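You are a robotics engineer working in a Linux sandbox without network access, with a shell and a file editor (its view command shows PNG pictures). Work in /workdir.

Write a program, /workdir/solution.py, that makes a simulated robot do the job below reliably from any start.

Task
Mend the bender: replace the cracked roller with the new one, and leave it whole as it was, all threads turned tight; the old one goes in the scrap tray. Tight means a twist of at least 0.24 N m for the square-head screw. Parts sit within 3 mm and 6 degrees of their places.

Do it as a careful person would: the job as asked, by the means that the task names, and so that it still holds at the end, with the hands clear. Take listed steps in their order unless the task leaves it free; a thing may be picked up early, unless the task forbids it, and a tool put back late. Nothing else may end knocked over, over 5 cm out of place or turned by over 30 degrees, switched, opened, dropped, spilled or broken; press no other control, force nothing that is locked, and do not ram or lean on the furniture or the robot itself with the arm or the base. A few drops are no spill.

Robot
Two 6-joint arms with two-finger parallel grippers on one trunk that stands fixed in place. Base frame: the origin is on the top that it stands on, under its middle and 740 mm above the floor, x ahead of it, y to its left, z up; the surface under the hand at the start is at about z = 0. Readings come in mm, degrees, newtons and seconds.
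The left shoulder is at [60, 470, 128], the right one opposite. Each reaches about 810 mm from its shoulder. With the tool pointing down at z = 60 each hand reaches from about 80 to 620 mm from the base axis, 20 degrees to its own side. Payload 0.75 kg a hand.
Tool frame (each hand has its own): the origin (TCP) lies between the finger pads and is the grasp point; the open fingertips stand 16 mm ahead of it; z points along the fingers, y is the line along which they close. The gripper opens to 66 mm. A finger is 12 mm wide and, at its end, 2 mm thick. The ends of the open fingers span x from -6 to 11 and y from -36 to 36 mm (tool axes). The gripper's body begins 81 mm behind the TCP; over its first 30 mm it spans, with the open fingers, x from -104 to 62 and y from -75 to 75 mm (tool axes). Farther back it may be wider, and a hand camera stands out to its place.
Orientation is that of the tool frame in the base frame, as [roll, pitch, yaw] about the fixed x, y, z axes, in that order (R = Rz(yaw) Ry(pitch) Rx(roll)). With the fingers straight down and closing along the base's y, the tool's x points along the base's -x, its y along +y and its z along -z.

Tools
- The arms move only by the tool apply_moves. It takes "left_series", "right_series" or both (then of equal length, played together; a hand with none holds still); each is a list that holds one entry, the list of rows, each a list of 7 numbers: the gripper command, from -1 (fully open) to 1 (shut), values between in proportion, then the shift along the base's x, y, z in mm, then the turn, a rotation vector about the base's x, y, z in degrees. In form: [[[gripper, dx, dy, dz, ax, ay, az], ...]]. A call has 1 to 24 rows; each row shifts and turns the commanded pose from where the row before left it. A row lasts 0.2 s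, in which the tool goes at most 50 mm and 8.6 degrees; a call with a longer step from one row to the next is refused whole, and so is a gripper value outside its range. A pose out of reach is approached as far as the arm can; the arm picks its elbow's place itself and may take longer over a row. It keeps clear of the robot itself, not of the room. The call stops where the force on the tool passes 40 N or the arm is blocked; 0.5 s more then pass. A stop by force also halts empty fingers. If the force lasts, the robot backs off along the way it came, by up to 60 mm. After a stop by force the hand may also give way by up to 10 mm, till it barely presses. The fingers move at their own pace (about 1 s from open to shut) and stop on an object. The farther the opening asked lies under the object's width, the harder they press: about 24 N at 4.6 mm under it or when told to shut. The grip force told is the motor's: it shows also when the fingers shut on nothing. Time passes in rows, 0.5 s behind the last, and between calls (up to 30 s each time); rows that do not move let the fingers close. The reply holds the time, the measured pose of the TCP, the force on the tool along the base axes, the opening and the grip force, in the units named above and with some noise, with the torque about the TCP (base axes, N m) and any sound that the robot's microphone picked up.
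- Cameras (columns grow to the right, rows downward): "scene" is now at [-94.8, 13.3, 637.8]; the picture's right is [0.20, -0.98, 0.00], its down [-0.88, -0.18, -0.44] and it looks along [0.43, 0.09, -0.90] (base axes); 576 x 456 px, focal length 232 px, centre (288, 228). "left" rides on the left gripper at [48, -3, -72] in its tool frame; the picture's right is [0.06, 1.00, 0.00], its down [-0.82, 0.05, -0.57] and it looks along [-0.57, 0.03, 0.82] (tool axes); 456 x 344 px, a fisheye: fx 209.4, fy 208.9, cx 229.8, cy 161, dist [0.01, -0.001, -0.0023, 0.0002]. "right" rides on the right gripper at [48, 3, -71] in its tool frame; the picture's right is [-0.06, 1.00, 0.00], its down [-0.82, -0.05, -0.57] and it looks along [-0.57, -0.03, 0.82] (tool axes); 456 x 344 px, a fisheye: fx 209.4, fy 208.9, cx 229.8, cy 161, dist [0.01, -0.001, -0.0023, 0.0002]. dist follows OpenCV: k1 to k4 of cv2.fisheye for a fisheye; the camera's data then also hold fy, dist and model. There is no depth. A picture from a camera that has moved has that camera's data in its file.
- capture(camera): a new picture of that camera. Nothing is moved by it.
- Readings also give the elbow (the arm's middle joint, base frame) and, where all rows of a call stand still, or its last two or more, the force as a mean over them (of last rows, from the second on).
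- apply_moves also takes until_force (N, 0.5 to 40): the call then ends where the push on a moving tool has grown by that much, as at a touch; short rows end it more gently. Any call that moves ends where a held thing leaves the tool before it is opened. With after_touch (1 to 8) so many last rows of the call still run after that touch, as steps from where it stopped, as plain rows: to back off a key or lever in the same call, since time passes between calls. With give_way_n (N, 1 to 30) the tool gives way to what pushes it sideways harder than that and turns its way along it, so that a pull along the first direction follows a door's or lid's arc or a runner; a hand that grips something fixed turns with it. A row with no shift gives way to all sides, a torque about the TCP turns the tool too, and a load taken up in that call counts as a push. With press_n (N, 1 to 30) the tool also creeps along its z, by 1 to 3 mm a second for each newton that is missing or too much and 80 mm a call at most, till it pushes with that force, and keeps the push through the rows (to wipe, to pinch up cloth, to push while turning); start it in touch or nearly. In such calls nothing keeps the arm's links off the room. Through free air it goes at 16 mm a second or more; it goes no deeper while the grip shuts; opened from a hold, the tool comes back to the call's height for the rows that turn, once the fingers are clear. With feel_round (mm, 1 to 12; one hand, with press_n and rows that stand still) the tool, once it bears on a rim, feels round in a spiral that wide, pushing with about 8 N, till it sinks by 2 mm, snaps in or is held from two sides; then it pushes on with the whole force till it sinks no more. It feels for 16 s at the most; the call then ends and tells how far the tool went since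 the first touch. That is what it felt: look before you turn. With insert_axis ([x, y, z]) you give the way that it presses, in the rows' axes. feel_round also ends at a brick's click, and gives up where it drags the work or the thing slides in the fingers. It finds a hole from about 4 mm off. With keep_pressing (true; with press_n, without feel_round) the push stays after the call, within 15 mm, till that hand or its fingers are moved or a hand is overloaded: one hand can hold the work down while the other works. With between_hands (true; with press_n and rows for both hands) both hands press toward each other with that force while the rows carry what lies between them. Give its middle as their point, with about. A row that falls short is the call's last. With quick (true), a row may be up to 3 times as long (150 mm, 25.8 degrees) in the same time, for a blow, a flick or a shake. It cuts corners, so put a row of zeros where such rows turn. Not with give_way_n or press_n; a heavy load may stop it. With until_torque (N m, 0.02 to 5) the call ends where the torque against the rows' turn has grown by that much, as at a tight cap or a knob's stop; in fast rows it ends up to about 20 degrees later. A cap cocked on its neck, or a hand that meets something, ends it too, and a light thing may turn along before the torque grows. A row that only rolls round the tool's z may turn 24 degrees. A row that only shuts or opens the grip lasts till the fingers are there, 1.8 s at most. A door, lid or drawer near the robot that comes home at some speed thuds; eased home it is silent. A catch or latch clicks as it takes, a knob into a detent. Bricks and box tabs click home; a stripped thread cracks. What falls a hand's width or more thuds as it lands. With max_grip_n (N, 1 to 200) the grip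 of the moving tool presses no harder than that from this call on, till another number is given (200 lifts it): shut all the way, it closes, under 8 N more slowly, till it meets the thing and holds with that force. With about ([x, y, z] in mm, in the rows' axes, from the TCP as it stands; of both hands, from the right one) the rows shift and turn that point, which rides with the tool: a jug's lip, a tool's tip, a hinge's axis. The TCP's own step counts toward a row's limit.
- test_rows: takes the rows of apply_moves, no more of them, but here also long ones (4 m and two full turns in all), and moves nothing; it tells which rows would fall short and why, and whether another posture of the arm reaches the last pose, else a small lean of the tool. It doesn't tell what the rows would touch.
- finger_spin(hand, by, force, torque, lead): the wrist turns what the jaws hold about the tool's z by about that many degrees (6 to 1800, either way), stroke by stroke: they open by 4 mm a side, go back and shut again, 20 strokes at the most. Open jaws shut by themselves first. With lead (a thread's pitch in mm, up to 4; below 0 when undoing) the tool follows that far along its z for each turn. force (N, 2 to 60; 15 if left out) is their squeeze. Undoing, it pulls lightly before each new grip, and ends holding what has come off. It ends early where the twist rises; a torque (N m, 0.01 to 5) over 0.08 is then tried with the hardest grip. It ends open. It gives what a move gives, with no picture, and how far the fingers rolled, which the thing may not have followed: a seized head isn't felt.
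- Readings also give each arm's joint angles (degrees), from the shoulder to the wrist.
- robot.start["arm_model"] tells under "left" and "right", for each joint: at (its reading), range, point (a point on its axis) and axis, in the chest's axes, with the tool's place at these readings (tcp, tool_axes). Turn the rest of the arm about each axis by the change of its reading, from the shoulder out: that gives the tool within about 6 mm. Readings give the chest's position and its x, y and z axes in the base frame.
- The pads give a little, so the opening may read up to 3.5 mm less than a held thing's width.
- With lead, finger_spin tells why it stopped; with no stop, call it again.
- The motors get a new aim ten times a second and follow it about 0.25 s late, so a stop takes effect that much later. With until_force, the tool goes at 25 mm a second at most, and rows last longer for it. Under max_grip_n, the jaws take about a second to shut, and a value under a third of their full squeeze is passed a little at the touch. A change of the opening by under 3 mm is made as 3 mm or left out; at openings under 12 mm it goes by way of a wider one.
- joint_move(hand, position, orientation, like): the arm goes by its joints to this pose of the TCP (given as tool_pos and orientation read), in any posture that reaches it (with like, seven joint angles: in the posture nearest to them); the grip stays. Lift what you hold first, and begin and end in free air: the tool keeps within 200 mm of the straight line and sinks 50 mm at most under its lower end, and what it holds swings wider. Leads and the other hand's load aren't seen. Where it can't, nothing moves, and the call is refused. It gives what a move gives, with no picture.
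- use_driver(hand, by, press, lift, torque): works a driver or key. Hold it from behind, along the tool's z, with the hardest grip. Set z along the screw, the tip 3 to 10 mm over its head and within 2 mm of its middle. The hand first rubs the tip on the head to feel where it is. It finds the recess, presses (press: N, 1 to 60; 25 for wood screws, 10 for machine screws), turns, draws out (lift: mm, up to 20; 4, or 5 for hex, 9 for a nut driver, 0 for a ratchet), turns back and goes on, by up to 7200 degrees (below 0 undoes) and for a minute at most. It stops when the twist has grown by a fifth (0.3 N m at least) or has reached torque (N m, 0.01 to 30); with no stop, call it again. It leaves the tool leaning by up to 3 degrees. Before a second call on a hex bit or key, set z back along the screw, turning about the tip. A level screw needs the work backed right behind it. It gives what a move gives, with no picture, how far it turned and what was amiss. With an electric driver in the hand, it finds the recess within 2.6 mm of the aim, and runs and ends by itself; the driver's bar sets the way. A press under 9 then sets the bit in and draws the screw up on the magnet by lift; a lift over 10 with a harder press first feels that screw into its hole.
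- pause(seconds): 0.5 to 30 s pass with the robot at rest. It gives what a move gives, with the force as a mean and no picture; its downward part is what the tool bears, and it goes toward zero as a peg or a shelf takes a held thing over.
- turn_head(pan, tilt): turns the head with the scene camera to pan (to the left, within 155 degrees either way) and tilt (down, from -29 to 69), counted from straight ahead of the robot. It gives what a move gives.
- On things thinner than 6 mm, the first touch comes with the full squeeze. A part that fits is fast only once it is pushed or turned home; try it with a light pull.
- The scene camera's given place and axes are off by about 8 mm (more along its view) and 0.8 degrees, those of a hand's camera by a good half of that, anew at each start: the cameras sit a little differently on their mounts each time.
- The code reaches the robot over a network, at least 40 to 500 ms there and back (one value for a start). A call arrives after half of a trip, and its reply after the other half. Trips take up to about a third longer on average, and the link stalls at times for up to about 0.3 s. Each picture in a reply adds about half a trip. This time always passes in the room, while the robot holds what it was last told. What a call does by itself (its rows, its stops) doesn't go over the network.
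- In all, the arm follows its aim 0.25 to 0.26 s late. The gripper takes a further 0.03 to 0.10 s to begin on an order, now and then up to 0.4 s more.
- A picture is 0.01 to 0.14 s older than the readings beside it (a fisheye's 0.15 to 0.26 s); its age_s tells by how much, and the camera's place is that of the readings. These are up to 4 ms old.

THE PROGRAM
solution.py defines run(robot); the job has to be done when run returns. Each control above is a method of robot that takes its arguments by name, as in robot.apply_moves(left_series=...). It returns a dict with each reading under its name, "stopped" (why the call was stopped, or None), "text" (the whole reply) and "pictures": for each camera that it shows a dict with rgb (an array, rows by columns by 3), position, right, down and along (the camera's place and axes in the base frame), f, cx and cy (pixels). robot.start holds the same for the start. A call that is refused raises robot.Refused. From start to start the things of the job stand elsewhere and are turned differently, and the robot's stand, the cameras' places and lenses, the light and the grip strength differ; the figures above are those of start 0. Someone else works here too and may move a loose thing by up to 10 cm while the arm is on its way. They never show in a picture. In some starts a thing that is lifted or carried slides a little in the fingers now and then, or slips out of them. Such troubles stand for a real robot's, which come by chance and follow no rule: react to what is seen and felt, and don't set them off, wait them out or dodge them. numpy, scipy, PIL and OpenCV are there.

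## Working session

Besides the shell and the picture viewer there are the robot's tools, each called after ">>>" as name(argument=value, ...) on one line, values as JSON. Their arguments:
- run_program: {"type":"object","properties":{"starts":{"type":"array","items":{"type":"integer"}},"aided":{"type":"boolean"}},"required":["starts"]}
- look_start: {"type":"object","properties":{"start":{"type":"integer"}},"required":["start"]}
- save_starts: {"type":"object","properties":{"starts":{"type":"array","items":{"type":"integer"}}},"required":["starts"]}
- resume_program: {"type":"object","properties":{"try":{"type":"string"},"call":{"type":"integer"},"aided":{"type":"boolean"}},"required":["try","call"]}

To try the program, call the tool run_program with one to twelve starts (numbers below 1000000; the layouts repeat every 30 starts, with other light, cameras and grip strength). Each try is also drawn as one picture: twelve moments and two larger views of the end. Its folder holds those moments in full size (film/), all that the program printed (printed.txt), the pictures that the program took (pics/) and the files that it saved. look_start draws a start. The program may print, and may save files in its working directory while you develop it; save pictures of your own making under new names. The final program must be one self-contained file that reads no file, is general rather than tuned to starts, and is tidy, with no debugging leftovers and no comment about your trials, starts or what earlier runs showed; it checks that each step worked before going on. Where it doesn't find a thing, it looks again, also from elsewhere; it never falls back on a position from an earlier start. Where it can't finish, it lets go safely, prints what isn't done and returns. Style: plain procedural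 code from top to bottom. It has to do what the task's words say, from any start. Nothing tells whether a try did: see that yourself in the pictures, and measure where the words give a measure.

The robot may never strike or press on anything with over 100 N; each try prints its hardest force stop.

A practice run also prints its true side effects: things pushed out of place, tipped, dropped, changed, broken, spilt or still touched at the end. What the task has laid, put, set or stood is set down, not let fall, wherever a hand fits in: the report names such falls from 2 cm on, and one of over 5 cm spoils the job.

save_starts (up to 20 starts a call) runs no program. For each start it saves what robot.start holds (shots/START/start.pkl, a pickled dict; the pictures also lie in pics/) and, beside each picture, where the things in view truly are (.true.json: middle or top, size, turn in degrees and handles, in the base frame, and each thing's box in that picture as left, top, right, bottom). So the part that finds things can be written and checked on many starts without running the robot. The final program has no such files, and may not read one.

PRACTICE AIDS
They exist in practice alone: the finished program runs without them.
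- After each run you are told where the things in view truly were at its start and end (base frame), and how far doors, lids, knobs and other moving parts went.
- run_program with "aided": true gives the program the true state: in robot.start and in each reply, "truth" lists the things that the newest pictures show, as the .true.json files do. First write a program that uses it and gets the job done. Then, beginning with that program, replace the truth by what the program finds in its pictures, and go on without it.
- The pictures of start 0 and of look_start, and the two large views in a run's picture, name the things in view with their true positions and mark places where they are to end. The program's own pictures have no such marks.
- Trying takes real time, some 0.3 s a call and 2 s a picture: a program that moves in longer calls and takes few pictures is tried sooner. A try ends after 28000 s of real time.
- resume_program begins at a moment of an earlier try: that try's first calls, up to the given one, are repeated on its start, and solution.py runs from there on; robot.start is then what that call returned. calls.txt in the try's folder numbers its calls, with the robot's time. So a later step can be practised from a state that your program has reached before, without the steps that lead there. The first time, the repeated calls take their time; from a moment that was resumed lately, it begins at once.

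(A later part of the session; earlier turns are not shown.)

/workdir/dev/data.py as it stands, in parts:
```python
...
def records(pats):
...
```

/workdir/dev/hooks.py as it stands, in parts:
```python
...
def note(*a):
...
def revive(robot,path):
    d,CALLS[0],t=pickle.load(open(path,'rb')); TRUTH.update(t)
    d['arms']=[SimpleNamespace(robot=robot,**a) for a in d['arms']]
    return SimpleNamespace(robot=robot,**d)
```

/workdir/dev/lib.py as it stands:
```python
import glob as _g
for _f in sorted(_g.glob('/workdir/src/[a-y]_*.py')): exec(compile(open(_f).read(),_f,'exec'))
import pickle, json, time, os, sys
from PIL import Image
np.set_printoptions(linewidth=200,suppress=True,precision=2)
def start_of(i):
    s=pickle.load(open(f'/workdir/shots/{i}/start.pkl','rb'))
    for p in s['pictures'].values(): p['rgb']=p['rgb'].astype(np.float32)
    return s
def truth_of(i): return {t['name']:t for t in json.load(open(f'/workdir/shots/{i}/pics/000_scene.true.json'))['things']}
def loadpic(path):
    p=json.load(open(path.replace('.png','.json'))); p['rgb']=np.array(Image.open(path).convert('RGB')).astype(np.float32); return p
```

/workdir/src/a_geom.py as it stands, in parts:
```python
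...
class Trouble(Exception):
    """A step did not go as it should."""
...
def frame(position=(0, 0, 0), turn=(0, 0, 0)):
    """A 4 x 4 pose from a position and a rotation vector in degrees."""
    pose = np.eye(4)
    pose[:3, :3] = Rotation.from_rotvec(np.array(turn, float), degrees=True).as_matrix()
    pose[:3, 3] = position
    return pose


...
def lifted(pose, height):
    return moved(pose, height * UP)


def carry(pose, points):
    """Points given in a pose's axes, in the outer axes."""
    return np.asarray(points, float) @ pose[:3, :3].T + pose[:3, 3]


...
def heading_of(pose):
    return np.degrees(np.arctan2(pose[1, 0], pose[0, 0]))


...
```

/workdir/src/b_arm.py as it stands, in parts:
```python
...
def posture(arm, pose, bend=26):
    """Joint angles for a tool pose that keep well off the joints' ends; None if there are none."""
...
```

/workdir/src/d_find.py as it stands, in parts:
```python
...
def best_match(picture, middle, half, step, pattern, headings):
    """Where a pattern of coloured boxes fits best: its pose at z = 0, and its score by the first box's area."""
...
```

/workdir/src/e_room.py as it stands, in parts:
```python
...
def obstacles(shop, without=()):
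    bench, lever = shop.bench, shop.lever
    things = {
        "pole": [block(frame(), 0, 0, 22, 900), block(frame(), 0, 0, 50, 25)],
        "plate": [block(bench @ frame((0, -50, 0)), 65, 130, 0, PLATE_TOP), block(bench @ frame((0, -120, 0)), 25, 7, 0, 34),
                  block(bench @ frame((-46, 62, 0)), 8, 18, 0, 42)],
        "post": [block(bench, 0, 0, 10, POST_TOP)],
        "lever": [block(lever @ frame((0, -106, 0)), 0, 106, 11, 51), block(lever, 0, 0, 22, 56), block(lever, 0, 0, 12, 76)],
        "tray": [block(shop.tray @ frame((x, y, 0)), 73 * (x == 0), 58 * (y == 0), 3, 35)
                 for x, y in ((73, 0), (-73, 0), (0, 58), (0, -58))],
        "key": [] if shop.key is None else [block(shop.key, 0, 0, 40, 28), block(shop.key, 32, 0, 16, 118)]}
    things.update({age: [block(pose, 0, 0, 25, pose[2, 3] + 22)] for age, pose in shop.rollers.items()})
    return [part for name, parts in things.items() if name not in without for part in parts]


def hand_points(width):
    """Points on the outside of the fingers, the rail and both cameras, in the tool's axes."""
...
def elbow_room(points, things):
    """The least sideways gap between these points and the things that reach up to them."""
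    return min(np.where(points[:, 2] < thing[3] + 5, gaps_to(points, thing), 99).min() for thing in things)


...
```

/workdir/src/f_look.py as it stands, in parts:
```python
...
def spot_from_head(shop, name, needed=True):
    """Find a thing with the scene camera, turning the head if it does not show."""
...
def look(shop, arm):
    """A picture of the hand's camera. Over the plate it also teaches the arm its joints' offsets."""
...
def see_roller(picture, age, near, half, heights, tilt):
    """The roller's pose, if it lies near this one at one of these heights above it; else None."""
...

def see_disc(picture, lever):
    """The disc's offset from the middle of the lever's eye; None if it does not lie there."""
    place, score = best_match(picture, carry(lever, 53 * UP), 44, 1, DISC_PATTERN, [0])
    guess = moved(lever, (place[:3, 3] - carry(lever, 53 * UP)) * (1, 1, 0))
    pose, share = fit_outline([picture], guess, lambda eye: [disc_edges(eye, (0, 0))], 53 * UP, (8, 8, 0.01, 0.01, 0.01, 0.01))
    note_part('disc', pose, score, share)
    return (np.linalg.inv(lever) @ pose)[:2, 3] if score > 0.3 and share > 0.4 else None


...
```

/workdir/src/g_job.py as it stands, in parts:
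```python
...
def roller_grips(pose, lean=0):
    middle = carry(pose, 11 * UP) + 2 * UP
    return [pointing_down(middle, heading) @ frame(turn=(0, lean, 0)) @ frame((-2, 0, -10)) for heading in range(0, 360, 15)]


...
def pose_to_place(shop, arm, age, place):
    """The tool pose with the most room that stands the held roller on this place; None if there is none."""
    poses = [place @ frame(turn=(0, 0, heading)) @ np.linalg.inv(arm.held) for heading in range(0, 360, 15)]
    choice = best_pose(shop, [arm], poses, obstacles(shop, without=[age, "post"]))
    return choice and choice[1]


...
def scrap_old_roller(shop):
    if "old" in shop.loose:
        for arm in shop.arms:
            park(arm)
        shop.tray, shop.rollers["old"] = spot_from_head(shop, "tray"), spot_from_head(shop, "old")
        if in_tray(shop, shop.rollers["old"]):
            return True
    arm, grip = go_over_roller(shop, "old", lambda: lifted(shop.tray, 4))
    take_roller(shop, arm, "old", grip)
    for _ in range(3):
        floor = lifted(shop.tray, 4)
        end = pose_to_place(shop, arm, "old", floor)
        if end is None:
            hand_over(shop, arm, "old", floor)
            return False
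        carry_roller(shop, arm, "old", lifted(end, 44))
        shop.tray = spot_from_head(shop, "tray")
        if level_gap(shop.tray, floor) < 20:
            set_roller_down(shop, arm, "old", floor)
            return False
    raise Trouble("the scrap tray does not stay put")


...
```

View /workdir/runs/023_start1/film.png

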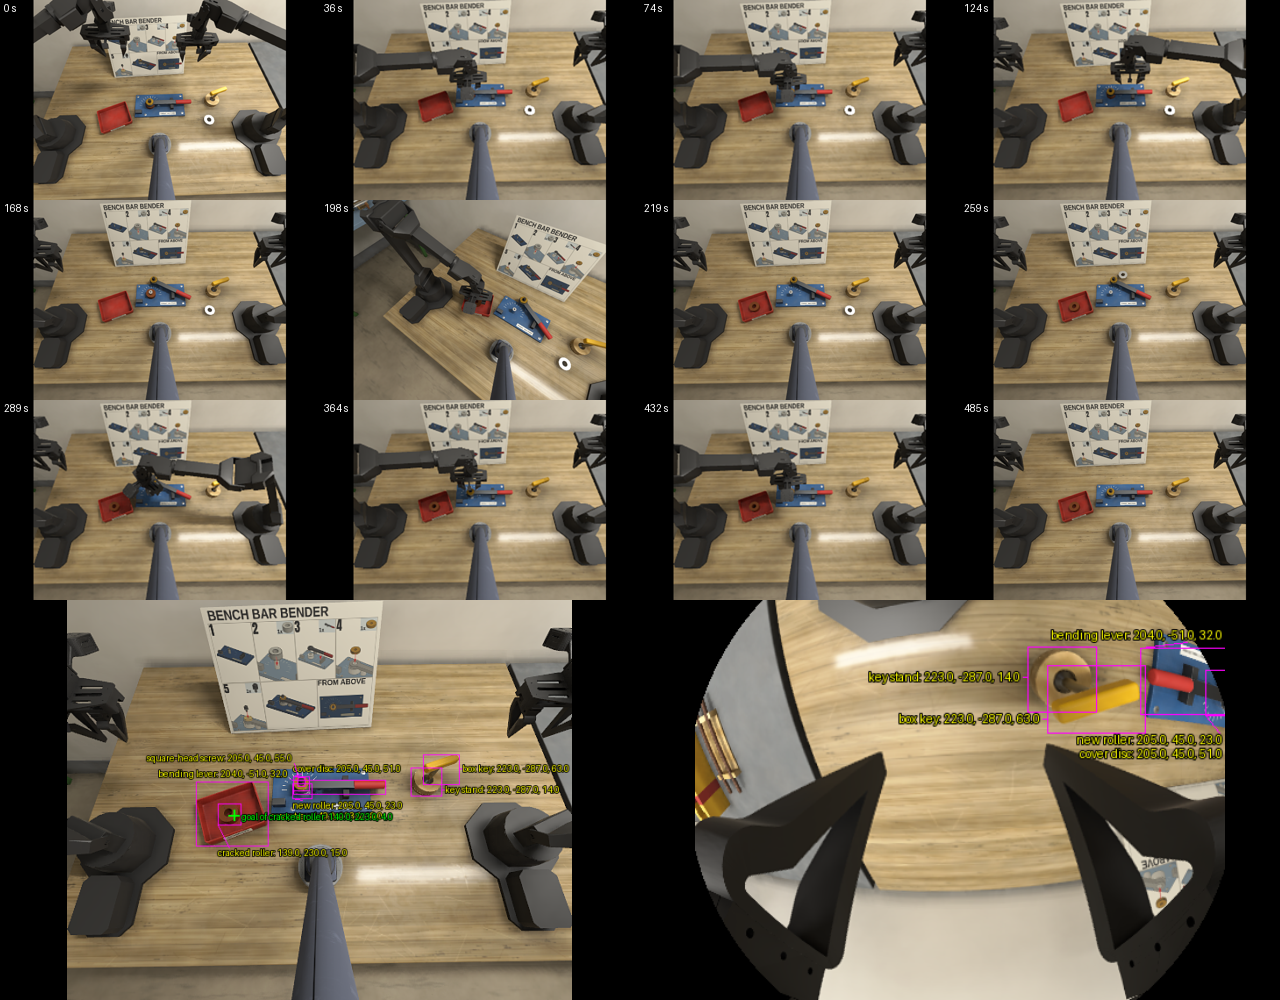

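```bash
cd /workdir && cat dev/data.py dev/show.py && cat > /tmp/t1.py <<'E'
exec(open('/workdir/dev/lib.py').read())
import os; os.chdir('/tmp')
exec(open('/workdir/dev/hooks.py').read())
shop=revive(None,'/workdir/runs/023_start1/snap_4.pkl')
shop.rollers['new']=frame((112,-249,0))
seat=lifted(shop.bench,12)
things=obstacles(shop,without=['new','post'])
for arm in shop.arms:
  for g in roller_grips(seat):
    j=posture(arm,g); j2=posture(arm,lifted(g,110-g[2,3]))
    print(arm.name,round(heading_of(g)),None if j is None else j.round(),None if j2 is None else j2.round(), round(elbow_room(carry(g,hand_points(66)),things),1))
print(shop.arms[1].limits)
E
python3 /tmp/t1.py
```

```text
exec(open('/workdir/dev/lib.py').read())
import glob
def records(pats):
    for pat in pats:
      for f in sorted(glob.glob(f'/workdir/runs/{pat}/meta.pkl')):
        for m in pickle.load(open(f,'rb')):
            m['run']=f.split('/')[-2]
            p=dict(m['pic']); p['rgb']=p['rgb'].astype(np.float32); p['camera']=m.get('camera',camera_pose(p))
            if m['name']!='scene':
                if 'tool' not in m: continue
                m['raw']=p['rgb']; p['rgb']=blank_fingers(p,np.linalg.inv(m['tool'])@m['camera'],m['width'])
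            m['p']=p; yield m
def t_roller(m,age):
    t=m['truth'].get('cracked roller' if age=='old' else 'new roller')
    return None if t is None else frame(np.array(t['centre'])-[0,0,11])
def t_lever(m):
    t=m['truth']['bending lever']; return frame(t['centre'],(0,0,t['yaw']+90))@frame((0,95.25,-32))
def draw(m,pose,outline,scale=3,half=90,centre=None):
    p=m['p']; pts=np.vstack([a[0] for a in outline((np.linalg.inv(pose)@p['camera'])[:3,3])]); px=pixels_of(p,p['camera'],carry(pose,pts))
    im=np.where(np.isnan(p['rgb']),m.get('raw',p['rgb'])*0.5+[40,0,40],p['rgb']); im=(255*(im/255)**0.7).astype(np.uint8); im=cv2.resize(im,None,fx=scale,fy=scale,interpolation=cv2.INTER_CUBIC)
    for x,y in (px+0.5)*scale-0.5:
        if abs(x)<5000 and abs(y)<5000: cv2.circle(im,(int(round(x)),int(round(y))),1,(0,255,0),-1)
    if half:
        c=((px.mean(0) if centre is None else pixels_of(p,p['camera'],carry(pose,centre)))*scale); im=cv2.getRectSubPix(im,(int(2*half*scale),int(2*half*scale)),(float(round(c[0]))+.5,float(round(c[1]))+.5))
    cv2.putText(im,f"{m['run']} {m['call']}",(4,14),0,.45,(255,255,0),1); return im
def sheet(ims,cols,out='/workdir/pics/v1.png'):
    h=max(i.shape[0] for i in ims); w=max(i.shape[1] for i in ims); S=np.zeros((h*((len(ims)+cols-1)//cols),w*cols,3),np.uint8)
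    for k,i in enumerate(ims): S[k//cols*h:k//cols*h+i.shape[0],k%cols*w:k%cols*w+i.shape[1]]=i
    Image.fromarray(S).save(out)

def t_lever3(m):
    tr=m['truth']; tl=tr['bending lever']['tilt']; d=tr['cover disc']['centre'][2]-tr['bending lever']['centre'][2]-19
    pitch=np.degrees((d+.7)/95) if tl else 0
    return frame(tr['bending lever']['centre'],(0,0,tr['bending lever']['yaw']+90))@frame(turn=(pitch,0,0))@frame((0,95.25,-32))
# usage: show.py out cols scale run:call ...
import sys,pickle,numpy as np,cv2
from PIL import Image
out,cols,scale=sys.argv[1],int(sys.argv[2]),float(sys.argv[3]); ims=[]; C={}
for a in sys.argv[4:]:
    r,cs=a.split(':')
    M=C.setdefault(r,pickle.load(open(f'/workdir/runs/{r}/meta.pkl','rb')))
    for c in cs.split(','):
        m=[m for m in M if m['call']==int(c)][0]
        im=cv2.resize(m['pic']['rgb'],None,fx=scale,fy=scale,interpolation=cv2.INTER_CUBIC); cv2.putText(im,f'{r} {c}',(4,14),0,.45,(255,255,0),1); ims.append(im)
h=max(i.shape[0] for i in ims); w=max(i.shape[1] for i in ims); S=np.zeros((h*((len(ims)+cols-1)//cols),w*cols,3),np.uint8)
for k,i in enumerate(ims): S[k//cols*h:k//cols*h+i.shape[0],k%cols*w:k%cols*w+i.shape[1]]=i
Image.fromarray(S).save(out)
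left 0 [  71.   25.   92.   -0.   62. -109.] [  71.   20.   85.   -0.   75. -109.] 24.6
left 15 [ 71.  26.  92.  -0.  63. -94.] [ 71.  20.  85.  -0.  75. -94.] 16.2
left 30 [ 71.  26.  92.  -0.  63. -79.] [ 71.  20.  85.  -0.  75. -79.] 10.7
left 45 [ 71.  26.  92.  -0.  63. -64.] [ 71.  20.  85.  -0.  75. -64.] 7.8
left 60 [ 71.  26.  92.  -0.  63. -49.] [ 71.  21.  85.  -0.  75. -49.] -4.4
left 75 [ 71.  26.  91.  -0.  63. -34.] [ 71.  21.  84.  -0.  75. -34.] 3.5
left 90 [ 71.  26.  91.  -0.  63. -19.] [ 71.  21.  84.  -0.  75. -19.] 0.2
left 105 [71. 26. 91. -0. 63. -4.] [71. 21. 84. -0. 75. -4.] -5.0
left 120 [71. 26. 91.  0. 63. 10.] [71. 21. 84.  0. 75. 10.] 12.3
left 135 [70. 26. 91.  0. 63. 25.] [70. 21. 84.  0. 75. 25.] 22.7
left 150 [70. 26. 91.  0. 63. 40.] [70. 21. 85.  0. 75. 40.] 34.7
left 165 [70. 26. 92.  0. 63. 55.] [70. 20. 85.  0. 75. 55.] 32.4
left 180 [70. 26. 92.  0. 63. 70.] [70. 20. 85.  0. 75. 70.] 22.0
left -165 [70. 26. 92.  0. 63. 85.] [70. 20. 85.  0. 75. 85.] 14.0
left -150 [ 70.  25.  92.   0.  63. 100.] [ 70.  20.  85.   0.  75. 100.] 9.2
left -135 [ 70.  25.  92.   0.  62. 115.] [ 70.  20.  85.   0.  75. 115.] 0.1
left -120 [ 70.  25.  92.   0.  62. 130.] [ 70.  20.  85.   0.  75. 130.] -3.5
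left -105 [ 70.  25.  92.   0.  62. 145.] [ 70.  20.  85.   0.  75. 145.] 4.7
left -90 [ 71.  25.  92.   0.  62. 160.] [ 71.  20.  86.   0.  75. 160.] -3.6
left -75 None None 3.9
left -60 [  71.   25.   92.   -0.   62. -169.] [  71.   20.   86.   -0.   74. -169.] 15.7
left -45 [  71.   25.   92.   -0.   62. -154.] [  71.   20.   86.   -0.   75. -154.] 27.7
left -30 [  71.   25.   92.   -0.   62. -139.] [  71.   20.   85.   -0.   75. -139.] 37.6
left -15 [  71.   25.   92.   -0.   62. -124.] [  71.   20.   85.   -0.   75. -124.] 35.3
right 0 [  74.   42.   62.   -0.   76. -106.] [  74.   40.   53.   -0.   88. -106.] 24.6
right 15 [  74.   42.   62.   -0.   75. -121.] [  74.   39.   53.   -0.   88. -121.] 16.2
right 30 [  74.   42.   62.   -0.   75. -136.] [  74.   39.   53.   -0.   88. -136.] 10.7
right 45 [  74.   42.   63.   -0.   75. -151.] [  74.   39.   53.   -0.   87. -151.] 7.8
right 60 [  74.   42.   63.   -0.   75. -166.] [  74.   39.   53.   -0.   87. -166.] -4.4
right 75 None None 3.5
right 90 [ 74.  42.  63.   0.  75. 164.] [ 74.  39.  53.   0.  87. 164.] 0.2
right 105 [ 74.  42.  63.   0.  75. 149.] [ 74.  39.  53.   0.  87. 149.] -5.0
right 120 [ 74.  42.  62.   0.  75. 134.] [ 74.  39.  53.   0.  88. 134.] 12.3
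right 135 [ 74.  42.  62.   0.  75. 119.] [ 74.  39.  53.   0.  88. 119.] 22.7
right 150 [ 74.  42.  62.   0.  76. 104.] [ 74.  40.  53.   0.  88. 104.] 34.7
right 165 [74. 43. 62.  0. 76. 89.] [74. 40. 52.  0. 88. 89.] 32.4
right 180 [74. 43. 62.  0. 76. 74.] [74. 40. 52.  0. 88. 74.] 22.0
right -165 [74. 43. 61.  0. 76. 59.] [74. 40. 52.  0. 88. 59.] 14.0
right -150 [74. 43. 61.  0. 76. 44.] [74. 40. 52.  0. 88. 44.] 9.2
right -135 [74. 43. 61.  0. 76. 29.] [74. 40. 51.  0. 88. 29.] 0.1
right -120 [74. 43. 61.  0. 76. 14.] [74. 40. 51.  0. 88. 14.] -3.5
right -105 [74. 43. 61.  0. 76. -1.] [74. 40. 51.  0. 88. -1.] 4.7
right -90 [ 74.  43.  61.  -0.  76. -16.] [ 74.  40.  51.  -0.  88. -16.] -3.6
right -75 [ 74.  43.  61.  -0.  76. -31.] [ 74.  40.  51.  -0.  88. -31.] 3.9
right -60 [ 74.  43.  61.  -0.  76. -46.] [ 74.  40.  52.  -0.  88. -46.] 15.7
right -45 [ 74.  43.  61.  -0.  76. -61.] [ 74.  40.  52.  -0.  88. -61.] 27.7
right -30 [ 74.  43.  62.  -0.  76. -76.] [ 74.  40.  52.  -0.  88. -76.] 37.6
right -15 [ 74.  43.  62.  -0.  76. -91.] [ 74.  40.  52.  -0.  88. -91.] 35.3
[[-175.  175.]
 [-104.   70.]
 [   2.  178.]
 [-175.  175.]
 [-105.  126.]
 [-175.  175.]]
```

```bash
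cd /workdir && python3 dev/show.py pics/v1.png 3 1 023:118,119,154,85,93,97 2>&1 | tail -3
```

```text
    M=C.setdefault(r,pickle.load(open(f'/workdir/runs/{r}/meta.pkl','rb')))
                                 ~~~~^^^^^^^^^^^^^^^^^^^^^^^^^^^^^^^^^^^^
FileNotFoundError: [Errno 2] No such file or directory: '/workdir/runs/023/meta.pkl'
```

```bash
cd /workdir && sed -n 140,166p runs/023_start1/calls.txt | cut -c1-200; cat > /tmp/t1.py <<'E'
exec(open('/workdir/dev/data.py').read())
for m in records(['023_start1']):
    if 140<m['call']<200 and 'tool' in m: print(m['call'],m['name'],m['tool'][:3,3],m['tool'][:3,2],heading_of(m['tool']),m['stack'])
E
python3 /tmp/t1.py;  python3 dev/show.py pics/v1.png 3 1 023_start1:118,119,154,85,93,97
```

```text
140 219.2 s capture
141 219.4 s capture
142 219.5 s capture
143 221.3 s apply_moves
144 226.1 s apply_moves
145 227.2 s pause
146 227.3 s capture
147 229.2 s apply_moves
148 230.5 s pause
149 230.7 s capture
150 233.3 s apply_moves
151 234.8 s apply_moves
152 236.7 s apply_moves
153 237.8 s pause
154 237.9 s capture
155 240.4 s apply_moves
156 245.3 s apply_moves
157 246.4 s pause
158 246.6 s capture
159 247.8 s apply_moves
160 249.2 s apply_moves
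161 250.4 s apply_moves
162 252.2 s apply_moves
163 253.6 s apply_moves
164 258.6 s apply_moves
165 258.7 s capture
166 258.9 s capture
146 right [ 116.72 -252.9   130.78] [ 0.   -0.01 -1.  ] -44.89193824285965 ['take_picture', 'look', 'see_lying_roller', 'go_over_roller', 'fit_new_roller', 'keep_trying', 'drive']
149 right [ 115.11 -247.34   60.42] [ 0.   -0.01 -1.  ] -45.32463181460252 ['take_picture', 'look', 'see_lying_roller', 'go_over_roller', 'fit_new_roller', 'keep_trying', 'drive']
154 right [ 115.9 -248.9   19.6] [ 0.   -0.01 -1.  ] -44.57923968070404 ['take_picture', 'look', 'see_held_roller', 'take_roller', 'fit_new_roller', 'keep_trying', 'drive']
158 right [327.46 -20.15  42.06] [ 0.04 -0.01 -1.  ] -29.708620473568676 ['take_picture', 'look', 'see_held_roller', 'carry_roller', 'hand_over', 'fit_new_roller', 'keep_trying']
172 right [334.05 -17.13 142.34] [ 0.01  0.01 -1.  ] -29.756677155048187 ['take_picture', 'look', 'see_lying_roller', 'go_over_roller', 'fit_new_roller', 'keep_trying', 'drive']
175 right [330.69 -16.86  68.9 ] [ 0.  0. -1.] -29.900286761819398 ['take_picture', 'look', 'see_lying_roller', 'go_over_roller', 'fit_new_roller', 'keep_trying', 'drive']
180 right [331.09 -16.88  25.85] [ 0.    0.01 -1.  ] -29.97224427073027 ['take_picture', 'look', 'see_held_roller', 'take_roller', 'fit_new_roller', 'keep_trying', 'drive']
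185 right [209.02  44.96  83.72] [ 0.01 -0.02 -1.  ] -44.01902895585192 ['take_picture', 'look', 'see_held_roller', 'carry_roller', 'fit_new_roller', 'keep_trying', 'drive']
188 right [207.59  48.03  77.18] [ 0. -0. -1.] -43.968760241642705 ['take_picture', 'look', 'see_held_roller', '<lambda>', 'lower_over_post', 'fit_new_roller', 'keep_trying']
191 right [207.32  48.63  63.9 ] [-0. -0. -1.] -44.18448078062197 ['take_picture', 'look', 'see_held_roller', '<lambda>', 'lower_over_post', 'fit_new_roller', 'keep_trying']
197 right [210.16  45.64  95.98] [-0.06  0.07 -1.  ] -43.5611350295253 ['take_picture', 'look', 'see_lying_roller', 'fit_new_roller', 'keep_trying', 'drive', 'run']
```

```bash
cd /workdir && cat > /tmp/t1.py <<'E'
exec(open('/workdir/dev/data.py').read())
import os; os.chdir('/tmp')
exec(open('/workdir/dev/hooks.py').read())
def note_part(*a): pass
shop=revive(None,'/workdir/runs/023_start1/snap_4.pkl')
M={m['call']:m for m in records(['023_start1'])}
m=M[154]; arm=shop.arms[1]
pose=see_roller(m['p'],'new',frame((112,-249,0)),46,(-10,-5,0,5),4); print(pose)
arm.held=np.linalg.inv(m['tool'])@pose
shop.rollers['new']=pose
seat=lifted(shop.bench,12)
print(pose_to_place(shop,arm,'new',seat))
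print(shop.rollers.keys(),[p[:3,3] for p in shop.rollers.values()],shop.loose)
things=obstacles(shop,without=['new','post'])
for h in range(0,360,30):
    g=seat@frame(turn=(0,0,h))@np.linalg.inv(arm.held)
    print(h,g[:3,3],elbow_room(carry(g,hand_points(66)),things))
E
python3 /tmp/t1.py
```

```text
[[   1.      0.      0.03  117.15]
 [   0.      1.     -0.01 -250.5 ]
 [  -0.03    0.01    1.     -1.21]
 [   0.      0.      0.      1.  ]]
None
dict_keys(['old', 'new']) [array([136., 231.,   0.]), array([ 117.15, -250.5 ,   -1.21])] {'old', 'new'}
0 [207.41  48.12  32.76] 0.0
30 [206.79  46.95  32.76] 0.0
60 [206.84  45.63  32.76] 0.0
90 [207.54  44.51  32.76] 0.0
120 [208.71  43.89  32.76] 0.0
150 [210.03  43.93  32.76] -5.590071270896421
180 [211.15  44.63  32.76] 0.0
210 [211.77  45.8   32.76] 0.0
240 [211.72  47.12  32.76] 0.0
270 [211.02  48.25  32.76] -3.563401312725853
300 [209.86  48.87  32.76] 0.0
330 [208.53  48.82  32.76] 0.0
```

View /workdir/pics/v1.png

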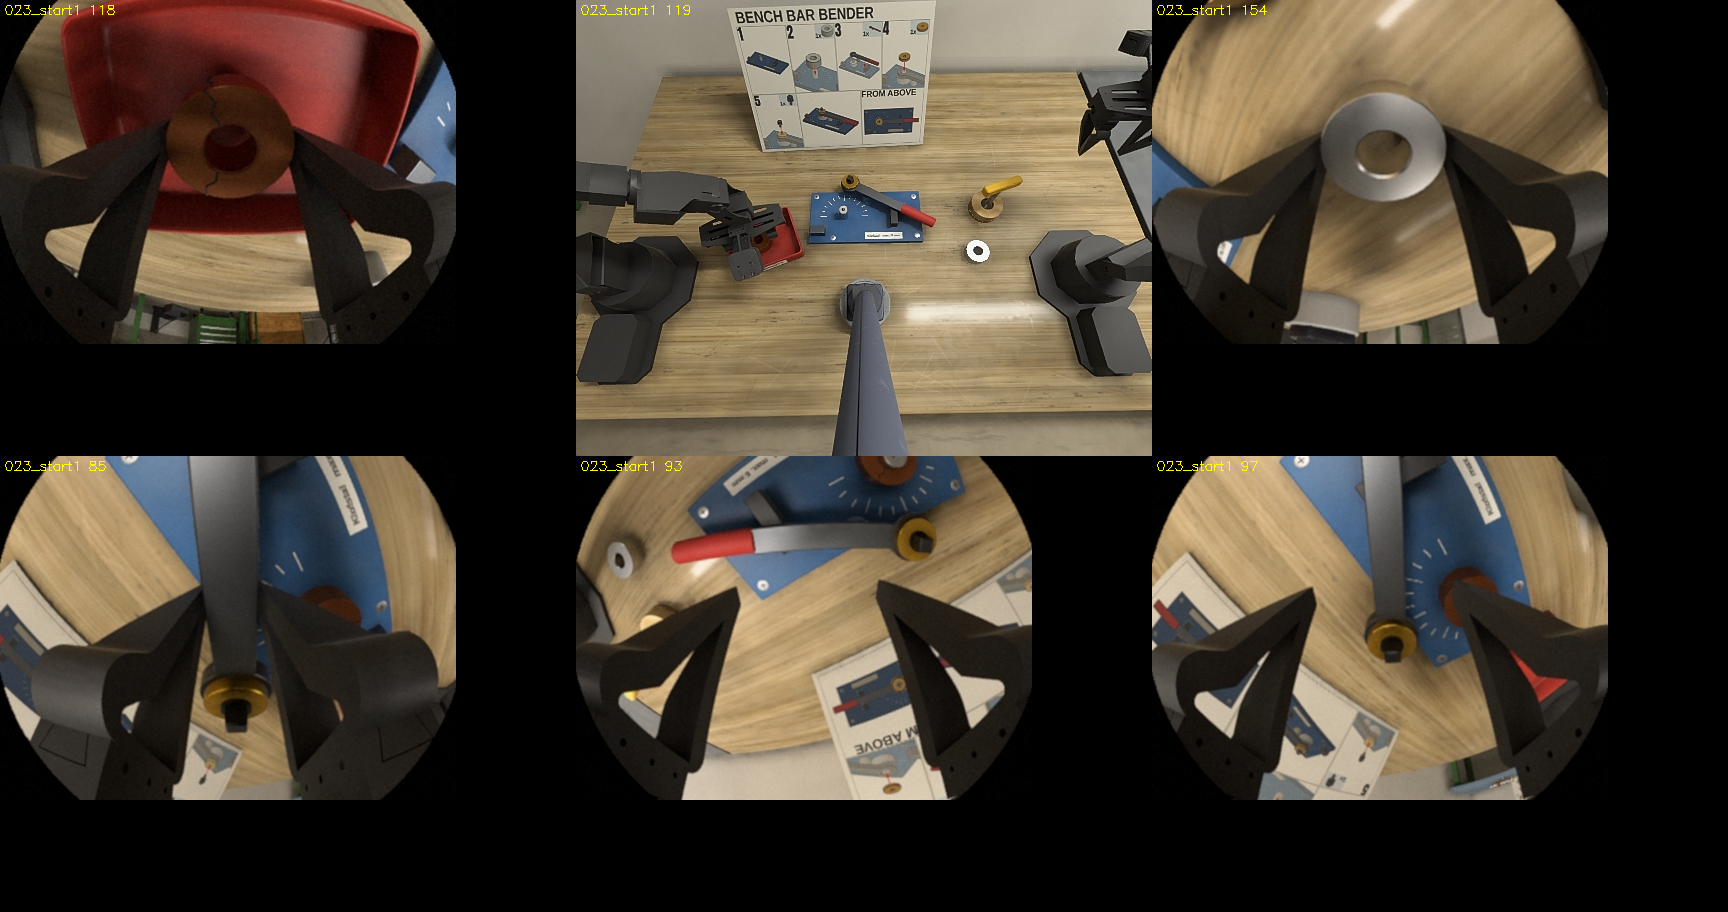

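```bash
cd /workdir && cat > /tmp/t1.py <<'E'
exec(open('/workdir/dev/data.py').read())
M={m['call']:m for m in records(['023_start1'])}
m=M[118]
for dx,dy in ((0,0),(60,40),(-70,50)):
  for z in (22,33):
    t=time.time()
    pose,score=best_match(m['p'],np.array((142+dx,230+dy,z)),220,2,TRAY_PATTERN,110+np.arange(-30,31,5)); print(z,pose[:3,3],heading_of(pose),score,time.time()-t)
print(m['truth']['scrap tray'])
E
python3 /tmp/t1.py
```

```text
22 [148.8  206.22   0.  ] 119.99999999999999 0.41648619249131946 0.03718376159667969
33 [146.23 220.94   0.  ] 115.0 0.5358272569444444 0.037767648696899414
22 [148.45 206.75   0.  ] 119.99999999999999 0.41644843207465276 0.03549981117248535
33 [146.04 219.63   0.  ] 115.0 0.5364082573784722 0.036705732345581055
22 [148.98 206.67   0.  ] 119.99999999999999 0.41754410807291664 0.03266167640686035
33 [143.78 223.12   0.  ] 109.99999999999999 0.5367614474826389 0.03325915336608887
{'name': 'scrap tray', 'centre': [140.0, 223.0, 18.0], 'size': [150.0, 120.0, 35.0], 'yaw': -69.0, 'tilt': 0, 'foot_top_z': [0.0, 35.0]}
```

```bash
cd /workdir && python3 - <<'E'
import re
def sub(f,a,b,n=1):
    s=open(f).read(); assert s.count(a)>=1,(f,a); open(f,'w').write(s.replace(a,b))
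sub('src/e_room.py','65, 130, 0, PLATE_TOP)','65, 130, 0, PLATE_TOP - 5)')
sub('src/f_look.py','def see_disc(','''def see_tray(picture, near):
    pose, score = best_match(picture, carry(near, 33 * UP), 220, 2, TRAY_PATTERN, heading_of(near) + np.arange(-40, 41, 5))
    note('see tray', pose[:3, 3], score)
    if score < 0.3:
        raise Trouble("the scrap tray does not show under the hand")
    return pose


def see_disc(''')
sub('src/g_job.py','''        shop.tray = spot_from_head(shop, "tray")
        if level_gap''','''        shop.tray = see_tray(look(shop, arm), shop.tray)
        if level_gap''')
E
cat > dev/sub.py <<'E'
def sub(f,a,b):
    f='/workdir/'+f; s=open(f).read(); assert s.count(a)==1,(f,a,s.count(a)); open(f,'w').write(s.replace(a,b))
E
```

```text
(no output)
```

>>> run_program(starts=[0,3,7,9], aided=true)

```text
start 0: the program ran to its end; ended at 557 s after 286 calls; force stops 0; side effects: none; picture: runs/024_start0/film.png
truly, at the start (base frame, mm): new roller middle [196.0, -192.0, 11.0], turned 172.0 degrees; bending lever middle [305.0, -50.0, 32.0], turned -90.0 degrees; cover disc middle [305.0, 45.0, 51.0], turned -90.0 degrees; square-head screw middle [305.0, 45.0, 55.0], turned -90.0 degrees; cracked roller middle [305.0, 45.0, 23.0], turned -90.0 degrees; bender scrap top [226.0, 261.0, 4.0], turned -97.0 degrees; box key middle [345.0, -283.0, 63.0], turned -74.0 degrees; scrap tray middle [226.0, 261.0, 18.0], turned -97.0 degrees; key stand middle [345.0, -283.0, 14.0], turned -74.0 degrees; leaflet middle [609.0, -72.0, 133.0], turned -105.0 degrees
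truly, at the end (base frame, mm): new roller middle [305.0, 45.0, 23.0], turned 97.0 degrees; bending lever middle [303.0, -51.0, 32.0], turned -91.0 degrees; cover disc middle [304.0, 45.0, 51.0], turned -90.0 degrees; square-head screw middle [305.0, 45.0, 55.0], turned -28.0 degrees; cracked roller middle [232.0, 265.0, 15.0], turned -110.0 degrees; bender scrap top [226.0, 261.0, 4.0], turned -97.0 degrees; box key middle [345.0, -283.0, 63.0], turned -74.0 degrees; scrap tray middle [226.0, 261.0, 18.0], turned -97.0 degrees; key stand middle [345.0, -283.0, 14.0], turned -74.0 degrees
The screw was twisted with 0.42 N m.

start 3: the program ran to its end; ended at 582 s after 318 calls; force stops 0; side effects: none; picture: runs/024_start3/film.png
truly, at the start (base frame, mm): new roller middle [400.0, -41.0, 11.0], turned 175.0 degrees; bending lever middle [305.0, 0.0, 32.0], turned -90.0 degrees; cover disc middle [305.0, 95.0, 51.0], turned -90.0 degrees; square-head screw middle [305.0, 95.0, 55.0], turned -90.0 degrees; cracked roller middle [305.0, 95.0, 23.0], turned -90.0 degrees; bender scrap top [418.0, 273.0, 4.0], turned -63.0 degrees; scrap tray middle [418.0, 273.0, 18.0], turned -63.0 degrees; box key middle [346.0, -268.0, 63.0], turned -100.0 degrees; key stand middle [346.0, -268.0, 14.0], turned -100.0 degrees; leaflet middle [636.0, 24.0, 133.0], turned -85.0 degrees
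truly, at the end (base frame, mm): new roller middle [305.0, 95.0, 23.0], turned 55.0 degrees; bending lever middle [304.0, -1.0, 32.0], turned -91.0 degrees; cover disc middle [305.0, 94.0, 51.0], turned -90.0 degrees; square-head screw middle [305.0, 95.0, 55.0], turned -12.0 degrees; cracked roller middle [434.0, 278.0, 15.0], turned 149.0 degrees; bender scrap top [418.0, 273.0, 4.0], turned -63.0 degrees; box key middle [346.0, -268.0, 63.0], turned -100.0 degrees; key stand middle [346.0, -268.0, 14.0], turned -100.0 degrees; scrap tray middle [418.0, 273.0, 18.0], turned -63.0 degrees
The screw was twisted with 0.40 N m.

start 7: the program crashed; ended at 281 s after 194 calls; force stops 6, the hardest at 112 N; side effects: none; picture: runs/024_start7/film.png
truly, at the start (base frame, mm): new roller middle [134.0, -153.0, 11.0], turned -30.0 degrees; bending lever middle [255.0, -100.0, 32.0], turned -90.0 degrees; cover disc middle [255.0, -5.0, 51.0], turned -90.0 degrees; square-head screw middle [255.0, -5.0, 55.0], turned -90.0 degrees; cracked roller middle [255.0, -5.0, 23.0], turned -90.0 degrees; bender scrap top [243.0, 267.0, 4.0], turned -75.0 degrees; box key middle [275.0, -282.0, 63.0], turned -119.0 degrees; leaflet middle [519.0, 47.0, 133.0], turned -97.0 degrees; scrap tray middle [243.0, 267.0, 18.0], turned -75.0 degrees; key stand middle [275.0, -282.0, 14.0], turned -119.0 degrees
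truly, at the end (base frame, mm): new roller middle [158.0, -217.0, 11.0], turned 37.0 degrees; bending lever middle [255.0, -100.0, 32.0], turned -90.0 degrees; cover disc middle [255.0, -5.0, 51.0], turned -90.0 degrees; square-head screw middle [255.0, -5.0, 55.0], turned -51.0 degrees; cracked roller middle [255.0, -5.0, 23.0], turned -90.0 degrees; bender scrap top [243.0, 267.0, 4.0], turned -75.0 degrees; scrap tray middle [243.0, 267.0, 18.0], turned -75.0 degrees
Setback: the right jaws stand at 0.0 mm instead of 10.8 mm.
Setback: the right fingers stand on something.
Setback: the right fingers stand on something.
Setback: it found no way there; nothing moved.
NOT DONE undo the screw
Traceback (most recent call last):
  File "solution.py", line 2, in run
    def run(robot): drive(robot)
                    ~~~~~^^^^^^^
  File "<string>", line 35, in drive
  File "/workdir/src/f_look.py", line 12, in park
    travel(arm, PARKED[arm.name])
    ~~~~~~^^^^^^^^^^^^^^^^^^^^^^^
  File "/workdir/src/b_arm.py", line 212, in travel
    get_in_step(arm)
    ~~~~~~~~~~~^^^^^
  File "/workdir/src/b_arm.py", line 118, in get_in_step
    take_readings(arm, arm.robot.joint_move(hand=arm.name, position=arm.command[:3, 3].tolist(), orientation=angles.tolist(),
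                       ~~~~~~~~~~~~~~~~~~~~^^^^^^^^^^^^^^^^^^^^^^^^^^^^^^^^^^^^^^^^^^^^^^^^^^^^^^^^^^^^^^^^^^^^^^^^^^^^^^^^^^
  File "<string>", line 19, in g
Refused: it found no way there; nothing moved

start 9: the program ran to its end; ended at 648 s after 426 calls; force stops 0; side effects: none; picture: runs/024_start9/film.png
truly, at the start (base frame, mm): new roller middle [135.0, -165.0, 11.0], turned 180.0 degrees; bending lever middle [305.0, -50.0, 32.0], turned -90.0 degrees; cover disc middle [305.0, 45.0, 51.0], turned -90.0 degrees; square-head screw middle [305.0, 45.0, 55.0], turned -90.0 degrees; cracked roller middle [305.0, 45.0, 23.0], turned -90.0 degrees; bender scrap top [306.0, 317.0, 4.0], turned -82.0 degrees; box key middle [290.0, -339.0, 63.0], turned -79.0 degrees; scrap tray middle [306.0, 317.0, 18.0], turned -82.0 degrees; leaflet middle [608.0, -157.0, 133.0], turned -102.0 degrees; key stand middle [290.0, -339.0, 14.0], turned -79.0 degrees
truly, at the end (base frame, mm): new roller middle [305.0, 45.0, 23.0], turned -142.0 degrees; bending lever middle [305.0, -51.0, 32.0], turned -90.0 degrees; cover disc middle [305.0, 45.0, 51.0], turned -78.0 degrees; square-head screw middle [305.0, 45.0, 55.0], turned -18.0 degrees; cracked roller middle [319.0, 310.0, 15.0], turned -85.0 degrees; bender scrap top [306.0, 317.0, 4.0], turned -82.0 degrees; box key middle [290.0, -339.0, 63.0], turned -79.0 degrees; key stand middle [290.0, -339.0, 14.0], turned -79.0 degrees; scrap tray middle [306.0, 317.0, 18.0], turned -82.0 degrees
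Setback: the right jaws stand at 0.0 mm instead of 49.8 mm.
Setback: the right jaws stand at 0.0 mm instead of 21.7 mm.
The screw was twisted with 0.47 N m.
```

```bash
cd /workdir && cat runs/024_start7/log.txt | cut -c1-250
```

```text
#0 0s SNAP 0
#5 6s seat True
#10 12s seat True
#13 15s spot bench [253.4  12.7   0. ] 2.0
#16 20s look n 183 jump [-0.8 12.3  1.4]
#16 20s bench [254.5   1.7   0. ] [-0.6  0.2 -0.6  1.4  0.5  0.8]
#20 27s look n 183 jump [ 0.  10.8 -1. ]
#20 27s bench [254.7  -3.7   0. ] [-0.  -0.5  1.1 -0.5  0.3  2.1]
#20 27s SNAP 1
#25 39s look n 166 jump [ 1.6 -3.5  0.5]
#33 51s undo 270.0 [right [255.1  -5.8  76.6] z[ 0.3 -0.5] h62 F[ 0. -3.  1.] M-0.04 w10.9]
#42 73s TROUBLE the right jaws stand at 0.0 mm instead of 10.8 mm ['undo_screw:158', 'check_grip:17']
#96 122s TROUBLE the right fingers stand on something ['undo_screw:154', 'come_down_on_screw:134', 'come_down:33']
#104 131s STOP apply_moves stopped in row 6 (right hand): the force on the tool passed its limit at 40 N (the readings are from after the stop); the commanded pose is now the measured one
#105 133s STOP apply_moves stopped in row 8 (right hand): the force on the tool passed its limit at 40 N (the readings are from after the stop); the commanded pose is now the measured one
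#146 197s STOP apply_moves stopped in row 12 (right hand): the force on the tool passed its limit at 52 N (the readings are from after the stop); the commanded pose is now the measured one
#149 200s STOP apply_moves stopped in row 5 (right hand): the force on the tool passed its limit at 40 N (the readings are from after the stop); the commanded pose is now the measured one
#156 208s STOP apply_moves stopped in row 4 (right hand): the force on the tool passed its limit at 40 N (the readings are from after the stop); the commanded pose is now the measured one
#157 209s STOP apply_moves stopped in row 2 (right hand): the held thing left the tool; the commanded pose is now the measured one
#161 214s STOP apply_moves stopped in row 6 (right hand): the force on the tool passed its limit at 112 N (the readings are from after the stop); the commanded pose is now the measured one
#192 280s TROUBLE the right fingers stand on something ['undo_screw:154', 'come_down_on_screw:134', 'come_down:33']
#192 280s TROUBLE it found no way there; nothing moved ['undo_screw:153', 'look_from:77', 'travel:212', 'get_in_step:118', 'g:19', 'call:67', '_answer:53']
#192 280s NOT DONE undo the screw
```

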